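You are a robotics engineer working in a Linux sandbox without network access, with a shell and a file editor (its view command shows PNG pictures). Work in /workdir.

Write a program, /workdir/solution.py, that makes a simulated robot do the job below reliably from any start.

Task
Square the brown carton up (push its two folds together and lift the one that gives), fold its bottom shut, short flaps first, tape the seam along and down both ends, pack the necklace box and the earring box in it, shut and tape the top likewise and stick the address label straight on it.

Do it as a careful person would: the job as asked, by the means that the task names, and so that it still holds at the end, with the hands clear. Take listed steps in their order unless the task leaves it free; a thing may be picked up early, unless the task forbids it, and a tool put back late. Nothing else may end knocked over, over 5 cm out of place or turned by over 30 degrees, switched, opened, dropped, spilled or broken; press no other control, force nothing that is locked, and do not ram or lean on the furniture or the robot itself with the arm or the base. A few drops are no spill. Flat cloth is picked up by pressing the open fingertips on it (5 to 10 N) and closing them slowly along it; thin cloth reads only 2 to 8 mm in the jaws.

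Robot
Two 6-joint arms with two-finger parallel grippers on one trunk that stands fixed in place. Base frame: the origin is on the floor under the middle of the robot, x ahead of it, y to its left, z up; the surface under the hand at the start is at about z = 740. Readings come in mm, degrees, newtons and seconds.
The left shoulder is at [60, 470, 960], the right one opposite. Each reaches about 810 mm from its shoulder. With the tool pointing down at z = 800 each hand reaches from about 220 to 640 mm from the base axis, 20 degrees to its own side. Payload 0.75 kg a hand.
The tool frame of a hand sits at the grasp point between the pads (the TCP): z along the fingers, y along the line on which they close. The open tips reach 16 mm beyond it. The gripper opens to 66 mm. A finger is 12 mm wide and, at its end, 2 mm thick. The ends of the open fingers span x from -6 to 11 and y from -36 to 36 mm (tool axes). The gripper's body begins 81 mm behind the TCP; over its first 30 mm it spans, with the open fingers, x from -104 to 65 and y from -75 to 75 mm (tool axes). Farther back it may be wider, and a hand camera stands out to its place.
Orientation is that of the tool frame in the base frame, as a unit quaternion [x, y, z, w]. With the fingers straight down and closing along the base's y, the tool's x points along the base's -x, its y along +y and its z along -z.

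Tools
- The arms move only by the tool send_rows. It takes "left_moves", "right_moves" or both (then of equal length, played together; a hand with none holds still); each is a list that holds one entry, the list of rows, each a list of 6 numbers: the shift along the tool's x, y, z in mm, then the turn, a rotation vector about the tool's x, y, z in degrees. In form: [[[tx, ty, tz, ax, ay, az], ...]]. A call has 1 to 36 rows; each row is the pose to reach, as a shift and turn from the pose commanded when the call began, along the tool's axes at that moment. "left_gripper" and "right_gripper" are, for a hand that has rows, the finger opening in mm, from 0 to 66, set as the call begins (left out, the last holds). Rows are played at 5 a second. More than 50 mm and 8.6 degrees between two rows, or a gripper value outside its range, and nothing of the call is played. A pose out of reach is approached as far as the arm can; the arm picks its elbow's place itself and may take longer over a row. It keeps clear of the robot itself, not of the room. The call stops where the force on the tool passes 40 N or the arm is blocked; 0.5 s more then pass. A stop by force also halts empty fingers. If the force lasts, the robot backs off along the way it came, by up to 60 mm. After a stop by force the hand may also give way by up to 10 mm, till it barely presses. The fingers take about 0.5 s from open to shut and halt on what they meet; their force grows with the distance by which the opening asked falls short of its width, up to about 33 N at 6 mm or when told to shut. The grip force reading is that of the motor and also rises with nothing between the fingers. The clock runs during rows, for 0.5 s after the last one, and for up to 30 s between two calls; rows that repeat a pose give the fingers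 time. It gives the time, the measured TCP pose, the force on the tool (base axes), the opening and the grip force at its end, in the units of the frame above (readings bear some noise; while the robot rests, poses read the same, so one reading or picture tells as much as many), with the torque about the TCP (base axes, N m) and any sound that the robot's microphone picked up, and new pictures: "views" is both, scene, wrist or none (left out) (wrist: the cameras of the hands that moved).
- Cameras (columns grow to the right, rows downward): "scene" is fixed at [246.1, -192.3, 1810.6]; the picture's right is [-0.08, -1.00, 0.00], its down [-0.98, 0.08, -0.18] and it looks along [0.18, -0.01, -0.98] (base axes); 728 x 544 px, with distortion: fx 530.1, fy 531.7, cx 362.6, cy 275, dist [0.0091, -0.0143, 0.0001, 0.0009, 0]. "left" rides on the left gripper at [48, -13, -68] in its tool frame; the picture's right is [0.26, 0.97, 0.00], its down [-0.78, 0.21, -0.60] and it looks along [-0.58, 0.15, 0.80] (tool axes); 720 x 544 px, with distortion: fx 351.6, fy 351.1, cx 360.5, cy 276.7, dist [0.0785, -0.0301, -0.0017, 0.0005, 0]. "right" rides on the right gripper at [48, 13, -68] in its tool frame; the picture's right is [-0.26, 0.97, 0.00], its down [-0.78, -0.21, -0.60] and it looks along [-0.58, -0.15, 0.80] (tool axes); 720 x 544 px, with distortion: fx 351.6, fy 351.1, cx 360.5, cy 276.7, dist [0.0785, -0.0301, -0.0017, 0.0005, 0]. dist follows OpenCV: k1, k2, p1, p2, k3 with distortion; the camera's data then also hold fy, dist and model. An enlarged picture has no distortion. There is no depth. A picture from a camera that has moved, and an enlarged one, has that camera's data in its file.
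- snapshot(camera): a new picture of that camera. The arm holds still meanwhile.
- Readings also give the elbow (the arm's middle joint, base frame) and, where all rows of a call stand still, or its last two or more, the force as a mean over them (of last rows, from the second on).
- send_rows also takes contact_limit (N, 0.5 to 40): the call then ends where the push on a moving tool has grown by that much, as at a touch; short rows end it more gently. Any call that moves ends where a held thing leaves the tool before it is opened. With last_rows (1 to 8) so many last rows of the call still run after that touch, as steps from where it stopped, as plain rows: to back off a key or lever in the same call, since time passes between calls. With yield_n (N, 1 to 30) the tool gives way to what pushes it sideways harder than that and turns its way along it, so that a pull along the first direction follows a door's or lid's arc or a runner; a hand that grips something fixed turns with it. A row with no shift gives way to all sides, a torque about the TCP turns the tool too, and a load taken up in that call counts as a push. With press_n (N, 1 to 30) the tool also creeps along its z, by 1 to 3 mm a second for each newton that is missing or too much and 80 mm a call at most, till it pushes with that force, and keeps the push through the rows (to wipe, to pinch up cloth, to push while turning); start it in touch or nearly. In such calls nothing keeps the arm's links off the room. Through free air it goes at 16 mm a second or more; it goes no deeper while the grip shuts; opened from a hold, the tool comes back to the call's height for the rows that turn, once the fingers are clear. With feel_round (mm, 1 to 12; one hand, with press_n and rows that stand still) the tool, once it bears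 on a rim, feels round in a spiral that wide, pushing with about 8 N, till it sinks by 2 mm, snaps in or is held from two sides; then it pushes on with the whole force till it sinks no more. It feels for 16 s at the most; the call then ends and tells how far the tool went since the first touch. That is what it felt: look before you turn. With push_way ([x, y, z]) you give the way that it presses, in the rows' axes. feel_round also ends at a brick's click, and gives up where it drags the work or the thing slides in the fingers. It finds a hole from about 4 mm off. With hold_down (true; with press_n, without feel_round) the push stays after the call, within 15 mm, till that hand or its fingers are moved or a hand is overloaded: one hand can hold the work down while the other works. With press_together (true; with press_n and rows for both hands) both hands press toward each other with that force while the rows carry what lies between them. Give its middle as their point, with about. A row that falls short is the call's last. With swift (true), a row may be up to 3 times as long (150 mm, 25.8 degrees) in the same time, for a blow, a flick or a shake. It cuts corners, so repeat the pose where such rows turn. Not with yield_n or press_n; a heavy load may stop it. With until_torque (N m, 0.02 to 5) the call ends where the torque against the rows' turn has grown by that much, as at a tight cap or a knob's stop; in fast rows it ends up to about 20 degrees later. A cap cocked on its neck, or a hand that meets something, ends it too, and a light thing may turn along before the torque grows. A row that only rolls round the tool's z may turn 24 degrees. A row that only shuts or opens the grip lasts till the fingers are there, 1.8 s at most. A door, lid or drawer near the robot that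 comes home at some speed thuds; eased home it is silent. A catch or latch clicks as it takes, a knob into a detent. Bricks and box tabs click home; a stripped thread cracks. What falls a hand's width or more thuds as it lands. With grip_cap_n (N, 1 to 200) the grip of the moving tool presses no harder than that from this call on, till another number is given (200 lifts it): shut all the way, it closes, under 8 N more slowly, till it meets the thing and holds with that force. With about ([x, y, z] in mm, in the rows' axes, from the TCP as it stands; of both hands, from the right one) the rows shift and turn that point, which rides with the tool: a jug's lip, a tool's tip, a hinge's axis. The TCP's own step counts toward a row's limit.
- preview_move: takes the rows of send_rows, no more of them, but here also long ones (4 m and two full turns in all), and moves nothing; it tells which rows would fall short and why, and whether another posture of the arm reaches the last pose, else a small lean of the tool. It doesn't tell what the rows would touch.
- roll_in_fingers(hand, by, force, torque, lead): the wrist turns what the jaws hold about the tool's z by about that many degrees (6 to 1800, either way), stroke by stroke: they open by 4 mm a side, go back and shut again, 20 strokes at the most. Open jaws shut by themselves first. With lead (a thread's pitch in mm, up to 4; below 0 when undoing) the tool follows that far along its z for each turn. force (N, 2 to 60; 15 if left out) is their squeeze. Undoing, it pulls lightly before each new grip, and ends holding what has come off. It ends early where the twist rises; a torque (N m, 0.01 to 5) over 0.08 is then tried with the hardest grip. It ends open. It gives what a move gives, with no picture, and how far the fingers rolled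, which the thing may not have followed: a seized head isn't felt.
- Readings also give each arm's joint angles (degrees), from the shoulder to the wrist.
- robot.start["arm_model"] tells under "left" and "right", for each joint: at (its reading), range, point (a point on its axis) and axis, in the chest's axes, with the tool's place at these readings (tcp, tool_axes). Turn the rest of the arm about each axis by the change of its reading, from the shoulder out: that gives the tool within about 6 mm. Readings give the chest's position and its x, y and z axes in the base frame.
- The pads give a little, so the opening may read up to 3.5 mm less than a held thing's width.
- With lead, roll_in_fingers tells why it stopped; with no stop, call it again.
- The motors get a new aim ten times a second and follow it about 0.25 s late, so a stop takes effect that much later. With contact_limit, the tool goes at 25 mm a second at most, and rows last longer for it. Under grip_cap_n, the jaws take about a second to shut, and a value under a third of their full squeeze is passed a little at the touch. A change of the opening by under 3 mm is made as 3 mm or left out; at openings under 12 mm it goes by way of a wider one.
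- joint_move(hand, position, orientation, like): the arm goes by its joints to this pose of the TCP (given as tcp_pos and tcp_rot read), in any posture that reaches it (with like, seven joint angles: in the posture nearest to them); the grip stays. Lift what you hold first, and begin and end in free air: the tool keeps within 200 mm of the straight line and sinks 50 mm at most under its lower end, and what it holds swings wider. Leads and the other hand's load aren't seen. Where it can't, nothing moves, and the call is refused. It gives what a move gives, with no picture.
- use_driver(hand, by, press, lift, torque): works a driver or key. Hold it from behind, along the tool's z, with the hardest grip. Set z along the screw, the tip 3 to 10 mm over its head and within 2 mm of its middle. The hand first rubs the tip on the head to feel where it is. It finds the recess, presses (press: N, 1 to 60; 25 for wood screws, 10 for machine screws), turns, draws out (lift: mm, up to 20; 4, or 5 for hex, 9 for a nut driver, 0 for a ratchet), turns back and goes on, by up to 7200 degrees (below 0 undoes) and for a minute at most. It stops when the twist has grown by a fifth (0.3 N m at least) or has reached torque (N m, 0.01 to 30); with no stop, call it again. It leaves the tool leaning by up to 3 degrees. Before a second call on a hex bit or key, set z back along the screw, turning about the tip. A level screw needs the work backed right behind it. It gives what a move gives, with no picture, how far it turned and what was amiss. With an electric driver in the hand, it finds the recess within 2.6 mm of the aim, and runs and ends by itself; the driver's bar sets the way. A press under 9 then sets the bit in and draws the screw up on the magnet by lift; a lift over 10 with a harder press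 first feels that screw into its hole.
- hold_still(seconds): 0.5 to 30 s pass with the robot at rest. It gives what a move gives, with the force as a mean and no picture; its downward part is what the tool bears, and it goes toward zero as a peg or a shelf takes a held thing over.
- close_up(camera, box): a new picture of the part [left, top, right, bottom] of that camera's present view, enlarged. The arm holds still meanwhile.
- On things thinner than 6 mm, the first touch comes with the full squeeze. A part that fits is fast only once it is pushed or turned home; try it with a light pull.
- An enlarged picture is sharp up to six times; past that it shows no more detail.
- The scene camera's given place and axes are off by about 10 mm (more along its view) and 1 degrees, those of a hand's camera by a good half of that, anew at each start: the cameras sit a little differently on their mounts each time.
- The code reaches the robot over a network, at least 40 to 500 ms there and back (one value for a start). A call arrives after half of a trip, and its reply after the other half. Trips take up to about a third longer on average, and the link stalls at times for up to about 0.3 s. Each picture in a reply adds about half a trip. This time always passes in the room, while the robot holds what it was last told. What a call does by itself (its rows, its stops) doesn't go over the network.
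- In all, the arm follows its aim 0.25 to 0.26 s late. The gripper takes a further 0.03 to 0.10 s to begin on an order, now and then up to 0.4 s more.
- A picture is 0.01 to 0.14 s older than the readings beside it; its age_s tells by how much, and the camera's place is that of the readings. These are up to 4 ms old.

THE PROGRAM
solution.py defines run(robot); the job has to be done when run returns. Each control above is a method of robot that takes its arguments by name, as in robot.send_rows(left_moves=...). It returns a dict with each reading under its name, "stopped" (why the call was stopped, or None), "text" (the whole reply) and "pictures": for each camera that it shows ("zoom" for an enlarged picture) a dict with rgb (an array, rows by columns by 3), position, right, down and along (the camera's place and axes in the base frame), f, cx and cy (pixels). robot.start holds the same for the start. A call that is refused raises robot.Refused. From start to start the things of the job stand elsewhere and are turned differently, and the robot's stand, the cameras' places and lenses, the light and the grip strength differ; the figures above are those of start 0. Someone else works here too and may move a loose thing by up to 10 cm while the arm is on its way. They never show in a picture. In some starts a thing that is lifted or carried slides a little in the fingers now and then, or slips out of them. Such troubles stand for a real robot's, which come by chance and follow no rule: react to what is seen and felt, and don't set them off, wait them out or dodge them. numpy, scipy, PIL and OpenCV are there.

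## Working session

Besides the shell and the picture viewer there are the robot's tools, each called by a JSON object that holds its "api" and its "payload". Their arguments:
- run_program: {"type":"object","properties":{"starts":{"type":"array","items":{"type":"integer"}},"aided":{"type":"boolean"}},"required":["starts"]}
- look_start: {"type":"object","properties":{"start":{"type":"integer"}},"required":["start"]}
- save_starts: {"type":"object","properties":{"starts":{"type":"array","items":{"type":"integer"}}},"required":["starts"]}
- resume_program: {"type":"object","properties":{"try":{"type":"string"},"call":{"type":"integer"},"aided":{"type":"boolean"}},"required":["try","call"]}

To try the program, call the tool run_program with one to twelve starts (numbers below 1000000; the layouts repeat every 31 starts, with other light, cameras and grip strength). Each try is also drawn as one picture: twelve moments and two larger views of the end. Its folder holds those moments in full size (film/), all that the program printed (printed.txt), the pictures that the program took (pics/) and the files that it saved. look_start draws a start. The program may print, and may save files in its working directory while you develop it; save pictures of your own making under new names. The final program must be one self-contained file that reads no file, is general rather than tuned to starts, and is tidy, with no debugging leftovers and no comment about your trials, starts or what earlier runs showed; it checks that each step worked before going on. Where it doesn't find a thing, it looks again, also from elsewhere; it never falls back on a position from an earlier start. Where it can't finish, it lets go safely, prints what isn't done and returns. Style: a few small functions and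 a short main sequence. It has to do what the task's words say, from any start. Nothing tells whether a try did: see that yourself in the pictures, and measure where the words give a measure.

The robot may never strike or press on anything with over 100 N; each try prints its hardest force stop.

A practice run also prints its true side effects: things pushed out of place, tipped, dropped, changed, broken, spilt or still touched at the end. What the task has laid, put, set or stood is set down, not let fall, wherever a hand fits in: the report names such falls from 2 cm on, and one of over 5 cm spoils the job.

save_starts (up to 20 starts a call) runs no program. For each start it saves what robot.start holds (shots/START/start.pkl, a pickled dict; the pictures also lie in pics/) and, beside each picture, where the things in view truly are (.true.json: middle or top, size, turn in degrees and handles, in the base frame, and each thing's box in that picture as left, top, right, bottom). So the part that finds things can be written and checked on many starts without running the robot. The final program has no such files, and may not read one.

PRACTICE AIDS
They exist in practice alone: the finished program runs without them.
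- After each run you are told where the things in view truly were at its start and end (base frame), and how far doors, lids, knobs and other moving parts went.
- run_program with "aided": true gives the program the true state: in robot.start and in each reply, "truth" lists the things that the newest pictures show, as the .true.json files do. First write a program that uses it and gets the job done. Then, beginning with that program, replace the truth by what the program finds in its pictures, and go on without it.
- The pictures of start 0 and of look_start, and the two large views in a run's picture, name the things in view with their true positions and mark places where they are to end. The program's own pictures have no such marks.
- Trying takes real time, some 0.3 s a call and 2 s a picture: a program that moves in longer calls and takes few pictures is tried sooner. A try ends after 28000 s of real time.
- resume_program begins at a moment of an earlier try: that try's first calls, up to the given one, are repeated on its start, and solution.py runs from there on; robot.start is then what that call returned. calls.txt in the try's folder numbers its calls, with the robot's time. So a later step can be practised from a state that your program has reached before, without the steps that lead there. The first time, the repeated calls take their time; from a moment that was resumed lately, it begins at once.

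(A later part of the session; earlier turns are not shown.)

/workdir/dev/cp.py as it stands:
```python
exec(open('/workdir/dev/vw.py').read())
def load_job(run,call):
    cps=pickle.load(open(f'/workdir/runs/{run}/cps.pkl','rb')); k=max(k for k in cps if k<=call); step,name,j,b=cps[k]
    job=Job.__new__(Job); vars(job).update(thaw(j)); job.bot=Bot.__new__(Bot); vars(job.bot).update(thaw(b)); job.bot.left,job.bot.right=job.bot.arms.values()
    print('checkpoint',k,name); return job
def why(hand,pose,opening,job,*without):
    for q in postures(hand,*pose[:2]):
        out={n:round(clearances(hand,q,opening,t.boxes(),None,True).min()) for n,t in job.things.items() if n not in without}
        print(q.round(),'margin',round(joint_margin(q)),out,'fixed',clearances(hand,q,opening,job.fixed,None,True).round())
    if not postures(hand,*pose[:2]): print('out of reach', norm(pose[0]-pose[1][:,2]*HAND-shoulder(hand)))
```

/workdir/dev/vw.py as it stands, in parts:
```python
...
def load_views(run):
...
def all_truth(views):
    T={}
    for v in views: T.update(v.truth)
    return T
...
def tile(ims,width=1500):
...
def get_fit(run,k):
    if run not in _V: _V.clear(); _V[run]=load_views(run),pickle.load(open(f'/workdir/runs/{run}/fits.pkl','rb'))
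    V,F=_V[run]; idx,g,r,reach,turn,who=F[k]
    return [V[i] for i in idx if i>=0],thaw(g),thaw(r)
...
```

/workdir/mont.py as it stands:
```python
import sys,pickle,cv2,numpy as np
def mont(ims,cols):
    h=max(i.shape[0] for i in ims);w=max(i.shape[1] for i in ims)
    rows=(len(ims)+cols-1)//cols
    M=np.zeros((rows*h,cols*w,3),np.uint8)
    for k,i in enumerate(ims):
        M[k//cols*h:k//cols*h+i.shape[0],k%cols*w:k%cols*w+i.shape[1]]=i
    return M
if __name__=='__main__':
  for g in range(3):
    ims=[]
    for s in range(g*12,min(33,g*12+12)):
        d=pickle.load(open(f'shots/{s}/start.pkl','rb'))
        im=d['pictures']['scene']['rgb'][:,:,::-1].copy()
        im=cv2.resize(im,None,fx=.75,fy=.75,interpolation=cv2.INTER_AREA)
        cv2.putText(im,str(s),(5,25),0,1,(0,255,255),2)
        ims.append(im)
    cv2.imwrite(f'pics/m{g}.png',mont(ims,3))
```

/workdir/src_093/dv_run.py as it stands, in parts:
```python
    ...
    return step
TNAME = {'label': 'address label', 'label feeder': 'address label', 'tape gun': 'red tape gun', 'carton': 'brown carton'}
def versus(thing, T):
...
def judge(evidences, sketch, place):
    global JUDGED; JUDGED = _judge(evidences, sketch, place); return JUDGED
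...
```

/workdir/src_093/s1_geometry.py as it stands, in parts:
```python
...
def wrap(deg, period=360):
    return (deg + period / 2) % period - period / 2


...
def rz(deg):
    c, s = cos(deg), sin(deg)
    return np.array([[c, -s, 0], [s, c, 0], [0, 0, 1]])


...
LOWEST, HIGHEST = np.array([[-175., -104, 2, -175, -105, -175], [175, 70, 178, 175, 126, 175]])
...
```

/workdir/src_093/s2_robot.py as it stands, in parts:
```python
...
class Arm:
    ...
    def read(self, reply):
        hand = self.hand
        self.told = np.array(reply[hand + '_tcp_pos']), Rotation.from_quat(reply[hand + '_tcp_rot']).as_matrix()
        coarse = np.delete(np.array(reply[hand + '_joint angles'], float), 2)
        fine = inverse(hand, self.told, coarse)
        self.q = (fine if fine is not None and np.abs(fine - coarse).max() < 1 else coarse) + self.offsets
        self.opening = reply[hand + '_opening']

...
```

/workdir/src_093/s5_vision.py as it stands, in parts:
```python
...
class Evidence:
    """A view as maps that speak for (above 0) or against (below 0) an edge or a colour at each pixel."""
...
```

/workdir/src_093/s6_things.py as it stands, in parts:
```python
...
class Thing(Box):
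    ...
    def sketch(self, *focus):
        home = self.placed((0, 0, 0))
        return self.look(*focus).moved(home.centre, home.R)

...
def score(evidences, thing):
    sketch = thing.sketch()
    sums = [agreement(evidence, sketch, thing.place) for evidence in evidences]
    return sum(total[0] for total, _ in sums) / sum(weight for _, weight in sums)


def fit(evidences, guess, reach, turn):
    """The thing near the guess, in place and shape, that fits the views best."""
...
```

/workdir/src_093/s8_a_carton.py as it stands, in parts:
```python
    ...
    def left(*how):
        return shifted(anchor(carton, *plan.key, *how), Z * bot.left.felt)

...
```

View /workdir/pics/a.png

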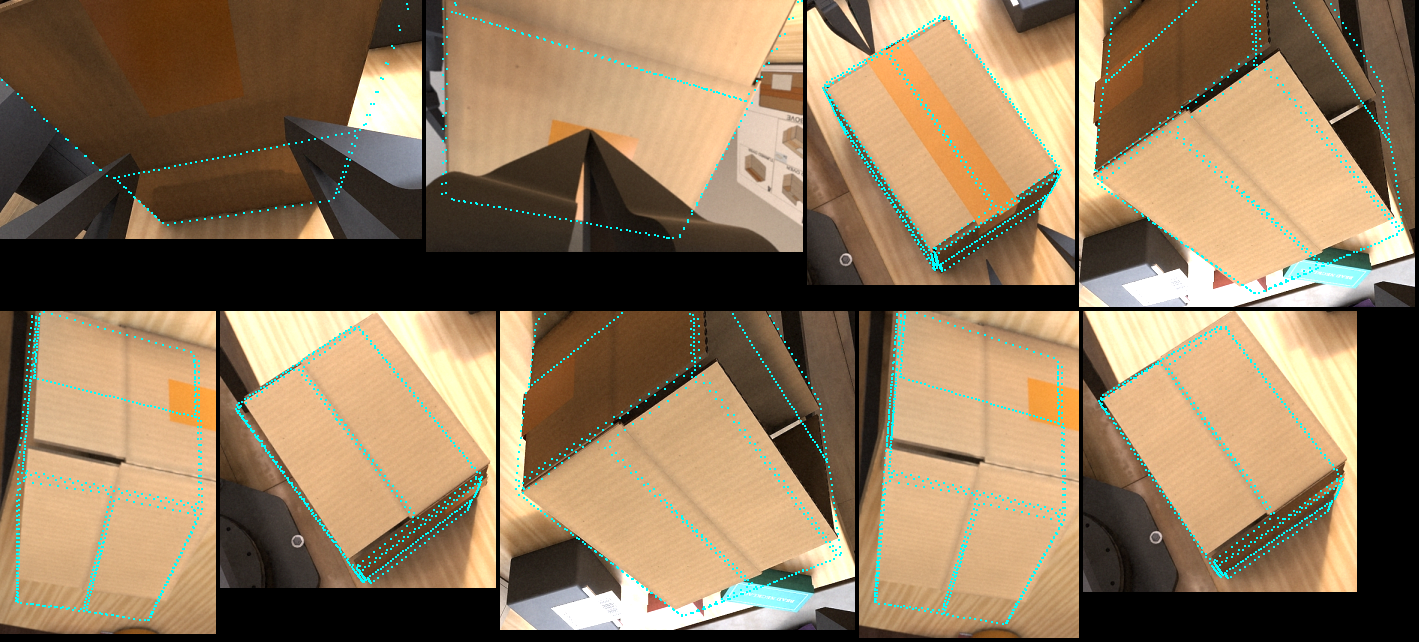

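```bash
cd /workdir; cat src/s5_vision.py | sed -n 1,210p
```

```text
# ---------------------------------------------------------------- fitting a thing's sketch to pictures

DIRECTIONS = 12
COLOURS = ['ribbed', 'teal', 'pink', 'red', 'white', 'brown']
CUBE_EDGES = np.array([[np.roll([(-1, a, b), (1, a, b)], k, 1) for a in (-1, 1) for b in (-1, 1)] for k in range(3)])


def ramp(value, low, high):
    return np.clip((value - low) / (high - low), 0, 1)


def colour_maps(rgb):
    """For each pixel, from 0 to 1, how well it has each of the colours."""
    image = cv2.GaussianBlur(rgb.astype(np.float32), (0, 0), 1) + 4
    top = image.max(2)
    r, g, b = np.moveaxis(image, 2, 0) / top
    grey = ramp(np.minimum(np.minimum(r, g), b), .62, .76)
    pink = ramp(r + b - 2 * g, .03, .1) * ramp(r - b, -.1, -.03) * ramp(b, .5, .6) * ramp(top, 90, 130)
    maps = {'teal': ramp(g - r, .1, .25) * ramp(g, .72, .82), 'pink': pink, 'white': grey * ramp(top, 130, 180) * (1 - pink),
            'red': ramp(r - g, .45, .55) * ramp(g - b, .22, .14),
            'brown': ramp(r - b, .17, .27) * ramp(g - b, .05, .11) * ramp(r - g, .5, .4)}
    bleached = .6 * ramp(image.min(2), 235, 250)
    return {colour: np.maximum(share, bleached) for colour, share in maps.items()}


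def edge_maps(rgb):
    """For each pixel, from 0 to 1, how clearly an edge runs there in each direction; last, a ribbed edge of card."""
    r, g, b = np.moveaxis(np.log(cv2.GaussianBlur(rgb.astype(np.float32), (0, 0), .8) + 15), 2, 0)
    image = cv2.merge([(r + g + b) / 3, 2 * (r - g), 1.5 * (g - b)])
    across, down = (cv2.Sobel(image, cv2.CV_32F, i, 1 - i, scale=1 / 8) for i in (1, 0))
    x, y = np.meshgrid(*[np.arange(-7, 8)] * 2)
    maps = []
    for angle in np.arange(DIRECTIONS) * 180 / DIRECTIONS:
        c, s = float(cos(angle)), float(sin(angle))
        kernel = np.exp(-(x * c + y * s) ** 2 / 24 - (y * c - x * s) ** 2 / .5)
        kernel = np.where(kernel > .13, kernel, 0)[np.ix_(kernel.max(1) > .13, kernel.max(0) > .13)]
        slope = cv2.filter2D(cv2.addWeighted(down, c, across, -s, 0), -1, kernel / kernel.sum())
        maps.append(np.sqrt(cv2.transform(slope * slope, np.ones((1, 3)))))
    strongest = cv2.dilate(reduce(np.maximum, maps), np.ones((5, 5))) + .006
    ribbed = ramp(np.sqrt(np.abs(cv2.cornerMinEigenVal(r, 7))), .04, .18)
    return [(strength / strongest) ** 2 for strength in maps] + [ribbed]


def covered(view, boxes=()):
    """Mask of the pixels that the arms and these boxes take, or that show nothing."""
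    shapes = [box.skin(60) for box in boxes]
    for hand, (q, opening) in view.arms.items():
        p, R = forward(hand, q)
        shapes += [p + (FINGER + Y * opening / 2) * [1.05, side, 1] @ R.T for side in (1, -1)]
        if hand != view.camera:
            parts = arm_boxes(hand, q, opening)
            shapes += [box.grown(8).skin(60) for box in parts[:5]] + [box.grown(22).skin(60) for box in parts[7:]]
    mask = (view.rgb.max(2) == 0).astype(np.uint8)
    for points in shapes:
        points = points[(points - view.eye[0]) @ view.eye[1][:, 2] > 8]
        if len(points) > 2:
            cv2.fillConvexPoly(mask, cv2.convexHull(view.pixels(points).astype(np.int32)), 1)
    mask[[0, -1]] = mask[:, [0, -1]] = 1
    return cv2.dilate(mask, np.ones((9, 9))) > 0


class Evidence:
    """A view as maps that speak for (above 0) or against (below 0) an edge or a colour at each pixel."""

    def __init__(self, view, hiding=()):
        self.view, self.open, self.stacks = view, ~covered(view, hiding), {}
        colours = colour_maps(view.rgb)
        self.edges = [(edges * 150).astype(np.uint8) for edges in edge_maps(view.rgb)]
        self.colours = [((200 * colours[colour] - 100) * self.open).astype(np.int8) for colour in COLOURS[1:]]

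    def maps(self, slack):
        """All maps in hundredths, with their edges widened by so many pixels."""
        if slack not in self.stacks:
            if len(self.stacks) > 2:
                del self.stacks[next(iter(self.stacks))]
            wide = [cv2.dilate(edges, np.ones((2 * slack + 1,) * 2)) for edges in self.edges]
            usual = [max(30, int(cv2.mean(edges, self.open.view(np.uint8))[0]) * (slack > 0)) for edges in wide]
            wide = [cv2.subtract(edges, level, dtype=cv2.CV_8S) * self.open for edges, level in zip(wide, usual)]
            self.stacks[slack] = np.array(wide + self.colours).ravel()
        return self.stacks[slack]

    def seen_from(self, p, R):
        """The same, with its camera given in another frame."""
        new = copy.copy(self)
        new.view = copy.copy(self.view)
        new.view.eye = R.T @ (self.view.eye[0] - p), R.T @ self.view.eye[1]
        return new


class Sketch:
    """A thing's look: solids that may hide its other parts, its edges, and patches (points, colour, weight)."""

    def __init__(self, solids, lines, patches, step=6):
        starts, ends = np.array(lines, float).transpose(1, 0, 2)
        lengths = np.linalg.norm(ends - starts, axis=1)
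        counts = 1 + (lengths / step).astype(int)
        line = np.repeat(np.arange(len(counts)), counts)
        ways = ((ends - starts) / lengths[:, None])[line]
        along = np.concatenate([np.arange(.5, count) for count in counts]) * (lengths / counts)[line]
        rows = [np.c_[starts[line] + ways * along[:, None], ways, np.tile([-1, 1], (len(line), 1))]]
        rows = np.vstack(rows + [np.c_[points, np.tile([0, 0, 0, COLOURS.index(colour), weight * len(line) / len(points)], (len(points), 1))]
                                 for points, colour, weight in patches])
        self.solids, self.points, self.ways = solids, rows[:, :3], rows[:, 3:6]
        self.colours, self.weights = rows[:, 6].astype(int), rows[:, 7]

    def moved(self, p, R):
        new = copy.copy(self)
        new.points, new.ways, new.solids = p + self.points @ R.T, self.ways @ R.T, [box.moved(p, R) for box in self.solids]
        return new

    def marks(self, view, place, most=9999):
        """The points that face the view with the thing at a place (x, y, yaw): where, their map and their weight."""
        R, origin = rz(place[2]), np.r_[place[:2], 0]
        keep = np.linspace(0, len(self.points) - 1, min(most, len(self.points))).astype(int)
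        keep = keep[in_sight((view.eye[0] - origin) @ R, self.points[keep], self.solids)]
        points = origin + self.points[keep] @ R.T
        run = view.pixels(points + self.ways[keep] @ R.T) - view.pixels(points)
        direction = np.round(heading(run.T) * DIRECTIONS / 180).astype(int) % DIRECTIONS
        weights = self.weights[keep]
        return points, np.where(self.colours[keep] < 0, direction, DIRECTIONS + self.colours[keep]), weights


def box_lines(box):
    return box.spots(CUBE_EDGES[box.half > 2.5].reshape(-1, 2, 3)).tolist()


def ring(points):
    return list(zip(points, np.roll(points, 1, 0)))


def rectangle(x0, x1, y0, y1, z):
    return ring([(x0, y0, z), (x1, y0, z), (x1, y1, z), (x0, y1, z)])


def circle(x, y, z, radius, count=36):
    return np.array([(x + radius * cos(a), y + radius * sin(a), z) for a in np.arange(count) * 360 / count])


def area(x0, x1, y0, y1, z, step=10):
    return np.array([(x, y, z) for x in np.linspace(x0, x1, int((x1 - x0) / step) + 2)
                     for y in np.linspace(y0, y1, int((y1 - y0) / step) + 2)])


def in_sight(eye, points, solids):
    free = np.ones(len(points), bool)
    for box in solids:
        start = box.R.T @ (points - box.centre).T
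        way = (box.R.T @ (eye - box.centre))[:, None] - start + 1e-9
        middle, half = -start / way, np.abs(np.maximum(box.half - .3, .01)[:, None] / way)
        free &= np.maximum((middle - half).max(0), 0) > (middle + half).min(0)
    return free


def agreement(evidence, sketch, place, shifts=np.zeros((1, 2)), slack=0, most=9999):
    """For each shift of the place, the sum of what a view says for the sketch; and the weight of all that faces it."""
    view = evidence.view
    points, kinds, weights = sketch.marks(view, place, most)
    if not len(points):
        return np.zeros(len(shifts)), 1
    lens = view.eye[1] @ view.K.T
    seen, moves = ((points - view.eye[0]) @ lens).astype(np.float32), (shifts @ lens[:2]).astype(np.float32)
    u, v, depth = (seen[:, k] + moves[:, k, None] for k in range(3))
    (width, height), depth = view.size, np.maximum(depth, 1)
    u, v = (np.clip(w / depth + .5, 0, size - 1).astype(np.int32) for w, size in ((u, width), (v, height)))
    maps = evidence.maps(min(int(slack * view.K[0, 0] / norm(view.eye[0] - points.mean(0))), 8))
    return maps[(kinds * height + v) * width + u] @ weights / 100, np.abs(weights).sum() + 1e-9


def scan(evidences, sketch, place, reach, turn, step, turn_step, most=9999):
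    """Scores on a grid of places round the given one, best first."""
    def grid(half, step):
        return np.arange(-int(half / step), int(half / step) + 1) * step

    shifts = np.array([(x, y) for x in grid(reach[0], step) for y in grid(reach[1], step)], float)
    rows = []
    for yaw in place[2] + grid(turn, turn_step):
        sums = [agreement(e, sketch, (*place[:2], yaw), shifts, step * .7, most) for e in evidences]
        score = sum(total for total, _ in sums) / sum(weight for _, weight in sums)
        rows.append(np.column_stack([place[:2] + shifts, np.full(len(shifts), yaw), score]))
    rows = np.vstack(rows)
    return rows[np.argsort(-rows[:, 3])]


def locate(evidences, sketch, place, reach, turn, step=5):
    """The place (x, y, yaw) within reach and turn of the given one where the sketch fits best, or is near and as good."""
    def worth(row):
        return row[..., 3] - .04 * ramp(np.linalg.norm(row[..., :2] - place[:2], axis=-1), 12, 30)

    per_mm = np.degrees(1 / np.abs(sketch.points[:, :2] - sketch.points[:, :2].mean(0)).max()) * 1.3
    rows = scan(evidences, sketch, np.array(place, float), np.broadcast_to(reach, 2), turn, step, step * per_mm, 360)
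    found = [np.array(place, float)]
    while len(rows) and len(found) < 5:
        found.append(rows[worth(rows).argmax()])
        rows = rows[np.abs(rows[:, :3] - found[-1][:3]) @ [1, 1, 1 / per_mm] > 3 * step]
    for half, fine in ((step, step / 3.5), (step / 3.4, .4)):
        found = [scan(evidences, sketch, row[:3], (half, half), min(turn, half * per_mm), fine, fine * per_mm)[0] for row in found]
    return max(found, key=worth)[:3]


def judge(evidences, sketch, place):
    """How well what is seen of the sketch fits, and what share of it is seen."""
    said, seen, whole = np.zeros(3)
    for evidence in evidences:
        total, weight = agreement(evidence, sketch, place, slack=2)
        points, _, weights = sketch.marks(evidence.view, place)
        u, v = np.clip(evidence.view.pixels(points) + .5, 0, evidence.view.size - 1).astype(int).T
        said, seen, whole = said + total[0], seen + np.abs(weights) @ evidence.open[v, u], whole + weight
    return said / max(seen, 1e-9), seen / whole * len(evidences)
```

```bash
cd /workdir; python3 - <<'E'
exec(open('dev/cp.py').read())
vs,g,r=get_fit('093_start12',55)
ev=[Evidence(v,[]) for v in vs]
for x in g:
    f=fit(ev,x,110,35); print(x.centre,x.R[2].round(1),x.R[:,2].round(1),x.upper,x.lower,'->',f.centre,round(f.yaw),f.shear,round(score(ev,f),2),judge(ev,f.sketch(),f.place))
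T=all_truth(vs)
for k,t in T.items():
    if 'wall' in k or 'carton' in k or 'flap' in k: print(k,t['centre'],t['yaw'],t['tilt'],t.get('now'))
E
W=200 ./lg 093_start12 397 421 xxx; grep -n "" runs/093_start12/calls.txt | sed -n 404,416p
```

```text
[413.7 -85.4 792.2] [0. 0. 1.] [0. 0. 1.] (0, 0, 0, 0) (90, 90, 90, 90) -> [ 365.3 -101.4  792.2] -82 87.0 0.05 (np.float64(0.1691091368372708), np.float64(2.8622956207354653))
[413.7 -85.4 818.5] [ 0. -1.  0.] [1.  0.1 0. ] (90, np.int64(92), 90, np.int64(92)) (0, 0, 0, 0) -> [413.6 -84.9 818.5] -83 88.5 0.11 (np.float64(0.42458558478095815), np.float64(2.689311449156099))
[413.7 -85.4 865.5] [0. 0. 1.] [0. 0. 1.] (90, np.int64(92), 90, np.int64(92)) (0, 0, 0, 0) -> [365.9 -99.8 865.5] -80 88.5 0.11 (np.float64(0.3027063871521392), np.float64(2.7664601609802397))
brown carton [415.0, -81.0, 895.0] -82.0 180 None
397 F53 l<slide_shut [411 -88 -84] q0.46 s2.9 rls err [0 -2.7 -0.5] yaw 0.2 shear 88.5/None flaps [90,92,90,92]/[94,-,-,90]
397 TURN_OVER
397 plan clasp l 16 (1,0)
397 plan clasp r 5 (1,0)
403 F54 e<clasp [414 -85 -84] q0.50 s2.1 rls err [2.9 -0.4 -0.5] yaw 0.5 shear 88.5/88.5 flaps [90,92,90,92]/[94,90,94,90]
420 F56 l<turn_over [369 -102 -81] q0.31 s2.8 rlsrls err [30.8 -13.2 -29.5] yaw 0.7 tilt 180 flaps [90,92,90,92]/[-,-,-,1]
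420 TROUBLE Lost('the is not seen') ['turn_carton:2290','turn_over:1775','leave:1349','_logged_measure:2479','measure:1275']
404:404 1094.8 s send_rows
405:405 1096.8 s send_rows
406:406 1104.8 s send_rows
407:407 1109.0 s send_rows
408:408 1110.6 s send_rows
409:409 1112.6 s send_rows
410:410 1113.8 s send_rows
411:411 1115.6 s send_rows
412:412 1122.4 s send_rows
413:413 1130.4 s send_rows
414:414 1132.4 s send_rows
415:415 1132.5 s close_up
416:416 1132.6 s close_upTraceback (most recent call last):
  File "<stdin>", line 8, in <module>
KeyError: 'yaw'
```

```bash
cd /workdir; cat dev/ed.py; grep -hE "roll \((-88|15), " runs/093_start*/log.txt runs/092_start*/log.txt | awk '{print}' | sed -e 's/  */ /g' -e 's/\[ /[/g' | awk '{n=$1; z=$(NF-2); sub(/\]/,"",z); if(z=="") z=$(NF-3); if (n==p+1) s=s" "z; else {print s; s=$4 z}; p=n}' | sort | awk '{printf "%s | ", $0}' | cut -c1-3000; echo; W=200 ./lg 093_start23 660 700 xxx; grep -i short runs/093_start23/printed.txt | cut -c1-250
```

```text
def sub(f,*pairs):
    s=open('/workdir/src/'+f.removesuffix('.py')+'.py').read()
    for a,b in zip(pairs[::2],pairs[1::2]):
        assert s.count(a)==1,(f,a,s.count(a)); s=s.replace(a,b)
    open('/workdir/src/'+f.removesuffix('.py')+'.py','w').write(s)
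def cut(f,a,b,new):
    s=open('/workdir/src/'+f.removesuffix('.py')+'.py').read(); i=s.index(a); j=s.index(b,i) if b else len(s); open('/workdir/src/'+f.removesuffix('.py')+'.py','w').write(s[:i]+new+s[j:])
 | (-88,-2.3 -7.7 -15.2 -19.4 | (-88,-9.1 -14.5 -11.1 1.7 | (-88,10. 2.5 | (-88,10.9 2.3 | (-88,11.4 2.1 | (-88,12.2 2.2 | (-88,13.2 2.6 | (-88,13.4 2.7 | (-88,2.2 2. | (-88,2.5 2.3 | (-88,2.8 2.9 | (-88,3. 2.8 | (-88,3.1 3.1 | (-88,3.2 3.3 | (-88,3.5 3.6 | (-88,3.7 3.2 | (-88,4.2 4.1 | (-88,4.3 4.3 | (-88,4.4 4.5 | (-88,4.4 4.6 | (-88,4.5 4.6 | (-88,4.6 4.4 | (-88,4.8 4.8 | (-88,5.1 2.1 | (-88,5.2 5. | (-88,5.4 2. | (-88,5.4 2.3 | (-88,5.9 2.2 | (-88,5.9 2.2 | (-88,6. 2.4 | (-88,6.1 2.1 | (-88,6.1 2.4 | (-88,6.2 1.9 | (-88,6.4 2.3 | (-88,6.5 2.4 | (-88,6.6 2.3 | (-88,6.8 2.2 | (-88,6.8 2.2 | (-88,6.8 2.3 | (-88,7.3 2.1 | (-88,7.3 2.3 | (-88,8.1 2.5 | (-88,8.7 2.6 | (15,-0.8 -0.1 | (15,-1.2 2.3 | (15,-1.5 -1.5 | (15,-1.5 2.2 | (15,-2. -1.6 | (15,-2.4 2.3 | (15,-2.8 2.2 | (15,-3.2 2.1 | (15,-4.3 -8.1 -8.9 0.5 | (15,-5.3 -11.6 -10.6 -9.3 | (15,-8.2 -18.1 -14.7 -4.8 | (15,0.7 1.2 | (15,1. 1.3 | (15,1.9 2.2 | (15,10. 1.2 | (15,12.6 6.5 2.5 | (15,12.7 4.7 | (15,2.1 2.3 | (15,2.2 2.7 | (15,2.2 2.8 | (15,2.2 3.1 | (15,2.4 2.7 | (15,2.6 2.8 | (15,2.7 2.6 | (15,3.3 3.7 | (15,3.4 3.4 | (15,3.5 3. | (15,3.7 3.7 | (15,4. 4.2 | (15,4.2 3.9 | (15,4.2 5. | (15,4.3 4.1 | (15,4.3 5.2 | (15,4.4 4.1 | (15,4.5 4.2 | (15,4.7 -0.5 | (15,4.8 5.1 2.8 | (15,4.8 5.5 2.7 | (15,5. 3. | (15,5.2 2.3 | (15,5.2 4.6 | (15,5.4 2.3 | (15,5.4 4.7 | (15,5.7 1.2 | (15,5.7 4.7 | (15,6. 3. | (15,6.1 3.6 | (15,6.3 3. | (15,6.5 3. | (15,7.1 1.6 | (15,8.4 3.8 | (15,8.6 1.1 | (15,8.8 3.7 | (15,9.4 4. | 

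664 F79 e<lay_label [414 -32 -51] q0.55 s2.2 rls err [4.8 -0.7 0.2] yaw -0.1 shear 91.5/87.8 flaps [90,92,90,92]/[90,90,90,90]
671 label at [440.6 -4.6 866.8] -51 view 259 ([435,0,865],-143,26,[844,885])
675 label at [441.2 -4.6 846.8] -51 view 262 ([436,-2,854],-143,10,[844,864])
682 label at [442.5 -4.9 841.4] -51 view 265 ([438,-3,852],-142,2,[844,859])
682 plan dab_plan r 22 (40,80,90)
690 PRESS_LABEL
690 plan dab_plan r 20 (40,70,90)
  SHORT 1704s call 685 ["left hand out of reach, approached as far as the arm can: row 1 (row 1: the arm can't take that pose from this posture; short by 0.0 mm and 3.0 degree"]
  SHORT 1712s call 688 ["left hand out of reach, approached as far as the arm can: row 16 (row 16: the arm can't take that pose from this posture; short by 13.0 mm and 4.0 deg"]
```

```bash
cd /workdir; W=200 ./lg 093_start23 645 664 xxx | tail -5 | cut -c1-150; grep -i short runs/093_start23/printed.txt | cut -c1-600; grep -n "SHORT" -B6 -A3 src/dv_hooks.py | head -40; python3 - <<'E'
exec(open('dev/cp.py').read())
V=load_views('093_start23')
for i in (259,262,265): print(V[i].arms['left'][0],V[i].arms['right'][0])
print(LOWEST,HIGHEST)
job=load_job('093_start23',690); print(job.bot.left.offsets,job.label_hold)
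E
sed -n 683,690p runs/093_start23/calls.txt
```

```text
645 plan peel_label l 4 (-45,90)
652 F78 e<peel_label label [550 62 -3] q0.46 s2.5 rls err [8 -1.6 -0.7]
659 LAY_LABEL
659 plan laying_plan l 9 ()
664 F79 e<lay_label [414 -32 -51] q0.55 s2.2 rls err [4.8 -0.7 0.2] yaw -0.1 shear 91.5/87.8 flaps [90,92,90,92]/[90,90,90,90]
  SHORT 1704s call 685 ["left hand out of reach, approached as far as the arm can: row 1 (row 1: the arm can't take that pose from this posture; short by 0.0 mm and 3.0 degree"]
  SHORT 1712s call 688 ["left hand out of reach, approached as far as the arm can: row 16 (row 16: the arm can't take that pose from this posture; short by 13.0 mm and 4.0 deg"]
11-    def __getattr__(self, name):
12-        def f(**kw):
13-            try: r = getattr(self.robot, name)(**kw)
14-            finally: self.n += 1
15-            self.took(r); self.reply = r
16-            if r.get('stopped'): print(f'  STOP {self.t:.0f}s call {self.n}', str(r['stopped'])[:90])
17:            if 'short' in r['text']: print(f'  SHORT {self.t:.0f}s call {self.n}', [l[:150] for l in r['text'].split('\n') if 'short' in l])
18-            return r
19-        return f
20-_view = Bot.view
[ 30.8  41.   91.2 -87.7 -62.5 -22.1] [  4.4 -35.5  97.5  26.2  97.4 -61.6]
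[ 30.8  43.6  90.8 -86.7 -62.5 -25. ] [  4.3 -35.5  97.5  26.2  97.4 -61.6]
[ 30.7  44.7  90.4 -85.8 -62.9 -26. ] [  4.4 -35.6  97.5  26.1  97.4 -61.5]
[-175. -104.    2. -175. -105. -175.] [175.  70. 178. 175. 126. 175.]
checkpoint 690 press_label
[ 0.8 -0.4 -0.4 -1.6 -0.6  0.8] (-45, 90)
683 1700.8 s send_rows
684 1703.0 s send_rows
685 1704.3 s send_rows
686 1706.3 s send_rows
687 1708.5 s send_rows
688 1712.5 s send_rows
689 1715.0 s joint_move
690 1716.6 s send_rows
```

```bash
cd /workdir; for s in 3 7 11 13 15 16 21 23 25; do echo "$s $(tail -1 runs/093_start$s/log.txt | sed 's/  */ /g' | cut -c1-150)"; done; python3 - <<'E'
import cv2,glob,numpy as np
exec(open('dev/vw.py').read())
ims=[]
for s in (3,7,11,13,15,16,21,23,25):
    V=load_views(f'093_start{s}'); v=[v for v in V if v.camera=='scene'][-2]
    im=v.rgb[...,::-1]; im=cv2.resize(im,None,fx=340/im.shape[0],fy=340/im.shape[0],interpolation=cv2.INTER_AREA).copy(); cv2.putText(im,str(s),(4,20),0,.7,(0,255,255),2); ims.append(im)
tile(ims,1700)
E
```

```text
3 724 1845s F89 press_label<stick_label label [422. -20. -52.] q0.89 s3.0 rls err [ 1.2 -0.7 -0.6]
7 740 1942s F92 press_label<stick_label label [425. 4. -50.] q0.98 s3.0 rls err [-2.2 -0.9 -0. ]
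11 646 1628s F74 press_label<stick_label label [446. 1. -52.] q0.98 s3.0 rls err [-8.4 0. 0.2]
13 657 1634s F78 press_label<stick_label label [438. -15. -50.] q0.76 s3.0 rls err [-2.5 -1.6 0.3]
15 694 2020s F83 press_label<stick_label label [434. -16. -51.] q0.83 s2.0 rls err [-4. -4.7 -0. ]
16 670 1761s F82 press_label<stick_label label [442. -10. -50.] q0.91 s3.0 rls err [-0.6 2.9 0.5]
21 740 2204s F86 press_label<stick_label label [409. -35. -50.] q0.92 s3.0 rls err [ 6.3 -2.8 1. ]
23 705 1745s F81 press_label<stick_label label [443. -4. -52.] q0.69 s3.0 rls err [ 5.9 -1.5 -0.1]
25 784 2009s F98 press_label<stick_label label [428. -20. -50.] q0.72 s3.0 rls err [ 5.6 -4.1 -0.3]
```

View /workdir/pics/a.png

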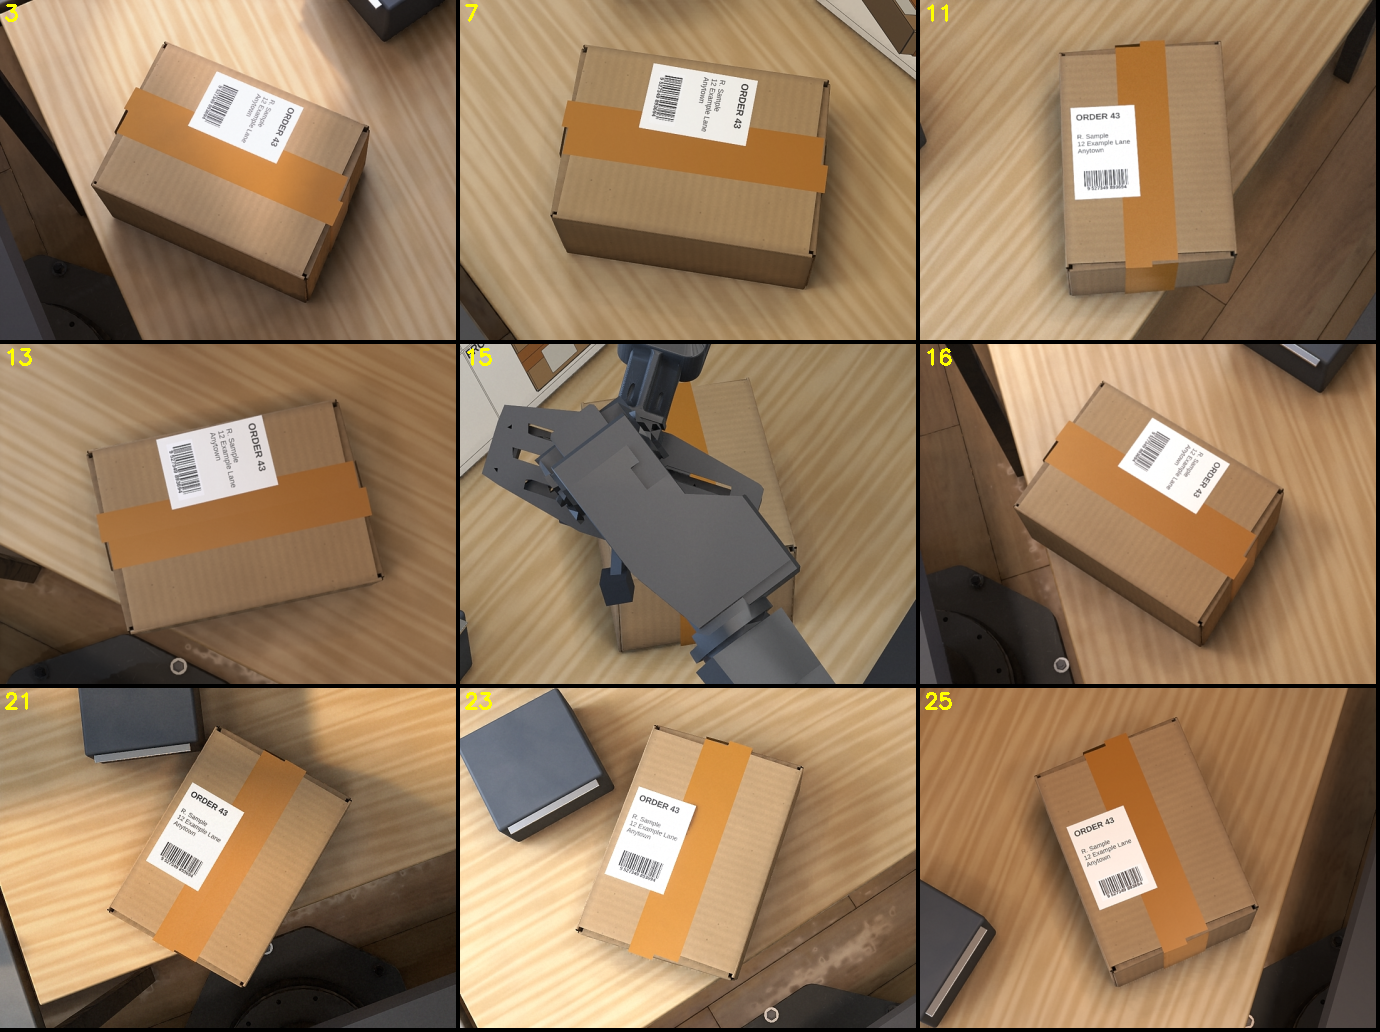

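```bash
cd /workdir; python3 - <<'E'
exec(open('dev/vw.py').read())
ims=[]
for s in (3,7,11,13,15,16,21,23,25):
    V=load_views(f'093_start{s}'); T=all_truth(V[-6:]); t=T['address label']; c=T.get('brown carton')
    print(s,{k:t[k] for k in t if k not in('box','name','handles')},c and c['yaw'],[ (k,f['centre'],f.get('now')) for k,f in T.items() if 'front top' in k])
    if s in(23,13,25,3):
        for v in V[-3:-1]:
            im=v.rgb[...,::-1]; im=cv2.resize(im,None,fx=330/im.shape[0],fy=330/im.shape[0],interpolation=cv2.INTER_AREA).copy(); cv2.putText(im,str(s),(4,20),0,.7,(0,255,255),2); ims.append(im)
tile(ims,1800)
E
```

```text
3 {'centre': [421.0, -19.0, 845.0], 'size': [60.0, 90.0, 0.0], 'yaw': -141.0, 'tilt': 0, 'foot_top_z': [845.0, 845.0]} -51.0 []
7 {'centre': [427.0, 5.0, 845.0], 'size': [60.0, 90.0, 0.0], 'yaw': -140.0, 'tilt': 0, 'foot_top_z': [844.0, 845.0]} -48.0 []
11 {'centre': [454.0, 1.0, 845.0], 'size': [60.0, 90.0, 0.0], 'yaw': -142.0, 'tilt': 0, 'foot_top_z': [845.0, 846.0]} -53.0 []
13 {'centre': [441.0, -13.0, 845.0], 'size': [60.0, 90.0, 0.0], 'yaw': -140.0, 'tilt': 0, 'foot_top_z': [844.0, 845.0]} -52.0 []
15 {'centre': [438.0, -11.0, 845.0], 'size': [60.0, 90.0, 0.0], 'yaw': -141.0, 'tilt': 0, 'foot_top_z': [844.0, 845.0]} -51.0 []
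16 {'centre': [443.0, -13.0, 845.0], 'size': [60.0, 90.0, 0.0], 'yaw': -141.0, 'tilt': 0, 'foot_top_z': [844.0, 846.0]} -51.0 []
21 {'centre': [403.0, -32.0, 845.0], 'size': [60.0, 90.0, 0.0], 'yaw': -141.0, 'tilt': 0, 'foot_top_z': [844.0, 845.0]} -50.0 []
23 {'centre': [437.0, -2.0, 845.0], 'size': [60.0, 90.0, 0.0], 'yaw': -142.0, 'tilt': 0, 'foot_top_z': [844.0, 846.0]} -51.0 []
25 {'centre': [422.0, -16.0, 845.0], 'size': [60.0, 90.0, 0.0], 'yaw': -140.0, 'tilt': 0, 'foot_top_z': [844.0, 845.0]} -50.0 []
```

View /workdir/pics/a.png

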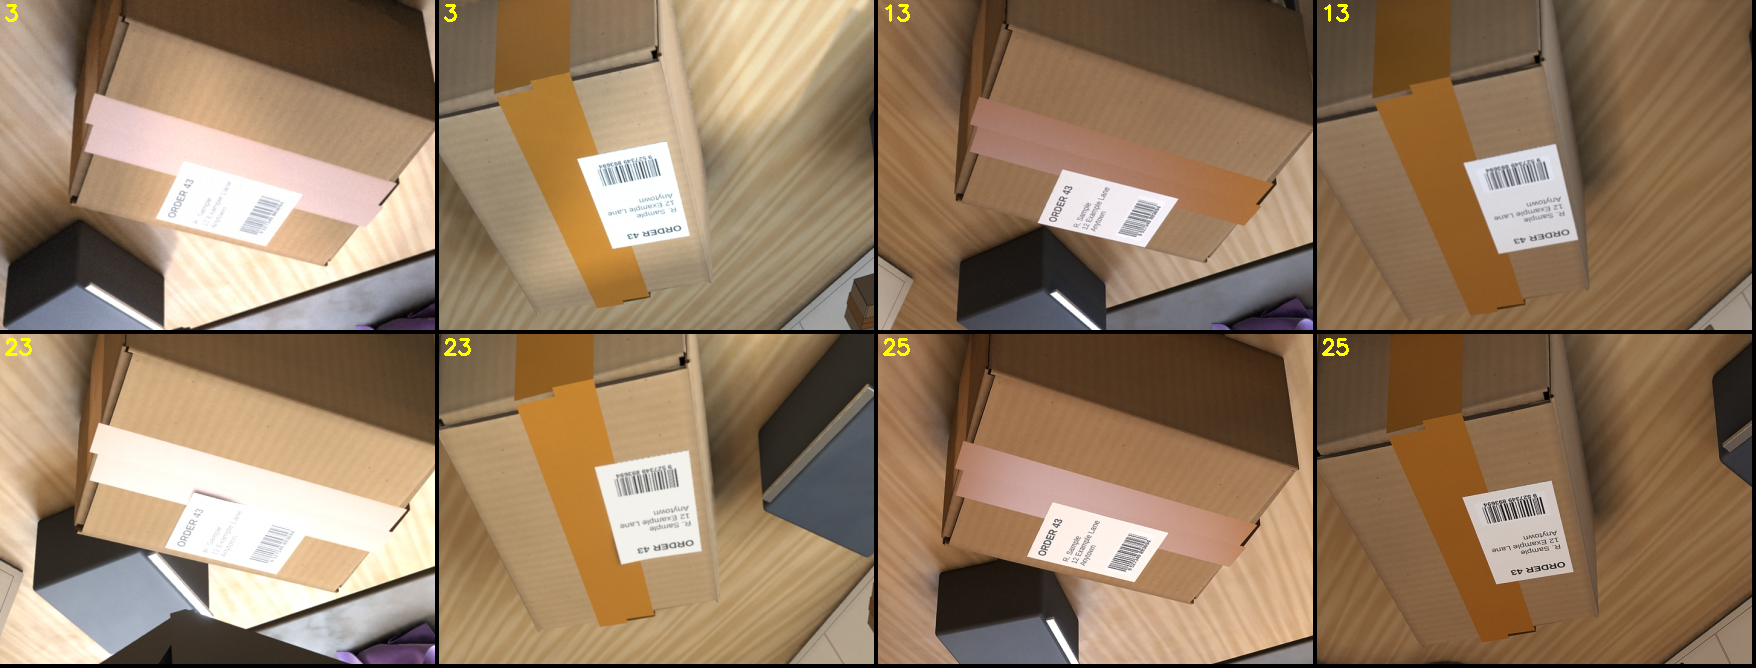

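```bash
cd /workdir; python3 - <<'E'
exec(open('dev/vw.py').read())
import glob
for d in sorted(glob.glob('runs/09[23]_start*')):
    L=pickle.load(open(d+'/views.pkl','rb')); T={}
    for v in L[-8:]: T.update(v['truth'])
    t=T.get('address label'); c=T.get('brown carton')
    if t and c and abs(t['centre'][2]-845)<3:
        r=rz(c['yaw']).T@(np.array(t['centre'])-c['centre']); print(d[5:],r+[0,76.75,0],wrap(t['yaw']+90-c['yaw']),pickle.load(open(d+'/cps.pkl','rb')).popitem()[1][2].get('label_hold'))
E
```

```text
092_start15 [ 1.3 37.1 53. ] 0.0 (-15, 90)
092_start22 [-1.3 34.8 53. ] 1.0 (15, 90)
092_start27 [-1.8 39.6 53. ] 0.0 (0, 90)
092_start3 [-6.4 38.4 53. ] 0.0 (-30, -90)
092_start30 [ 1.5 35.7 53. ] -1.0 (-30, 90)
092_start4 [-1.3 34.8 53. ] 0.0 (-30, 90)
092_start7 [ 0.4 39.9 53. ] 1.0 (0, 90)
092_start8 [ 0.3 43.9 54. ] 1.0 (0, 90)
092_start9 [-1.2 34.  53. ] 0.0 (-15, -90)
093_start11 [ 3.3 37.9 53. ] 1.0 (-30, -90)
093_start13 [-2.  46.6 53. ] 2.0 (-30, 90)
093_start15 [ 3.2 33.  53. ] 0.0 (-15, 90)
093_start16 [ 3.8 40.2 53. ] 0.0 (-45, -90)
093_start21 [-0.3 39.1 53. ] -1.0 (-30, -90)
093_start23 [-3.2 39.4 53. ] -1.0 (-45, 90)
093_start25 [-1.4 36.2 53. ] 0.0 (-30, -90)
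093_start3 [-2.4 38.8 53. ] 0.0 (-30, -90)
093_start7 [-0.1 37.8 53. ] -2.0 (0, 90)
```

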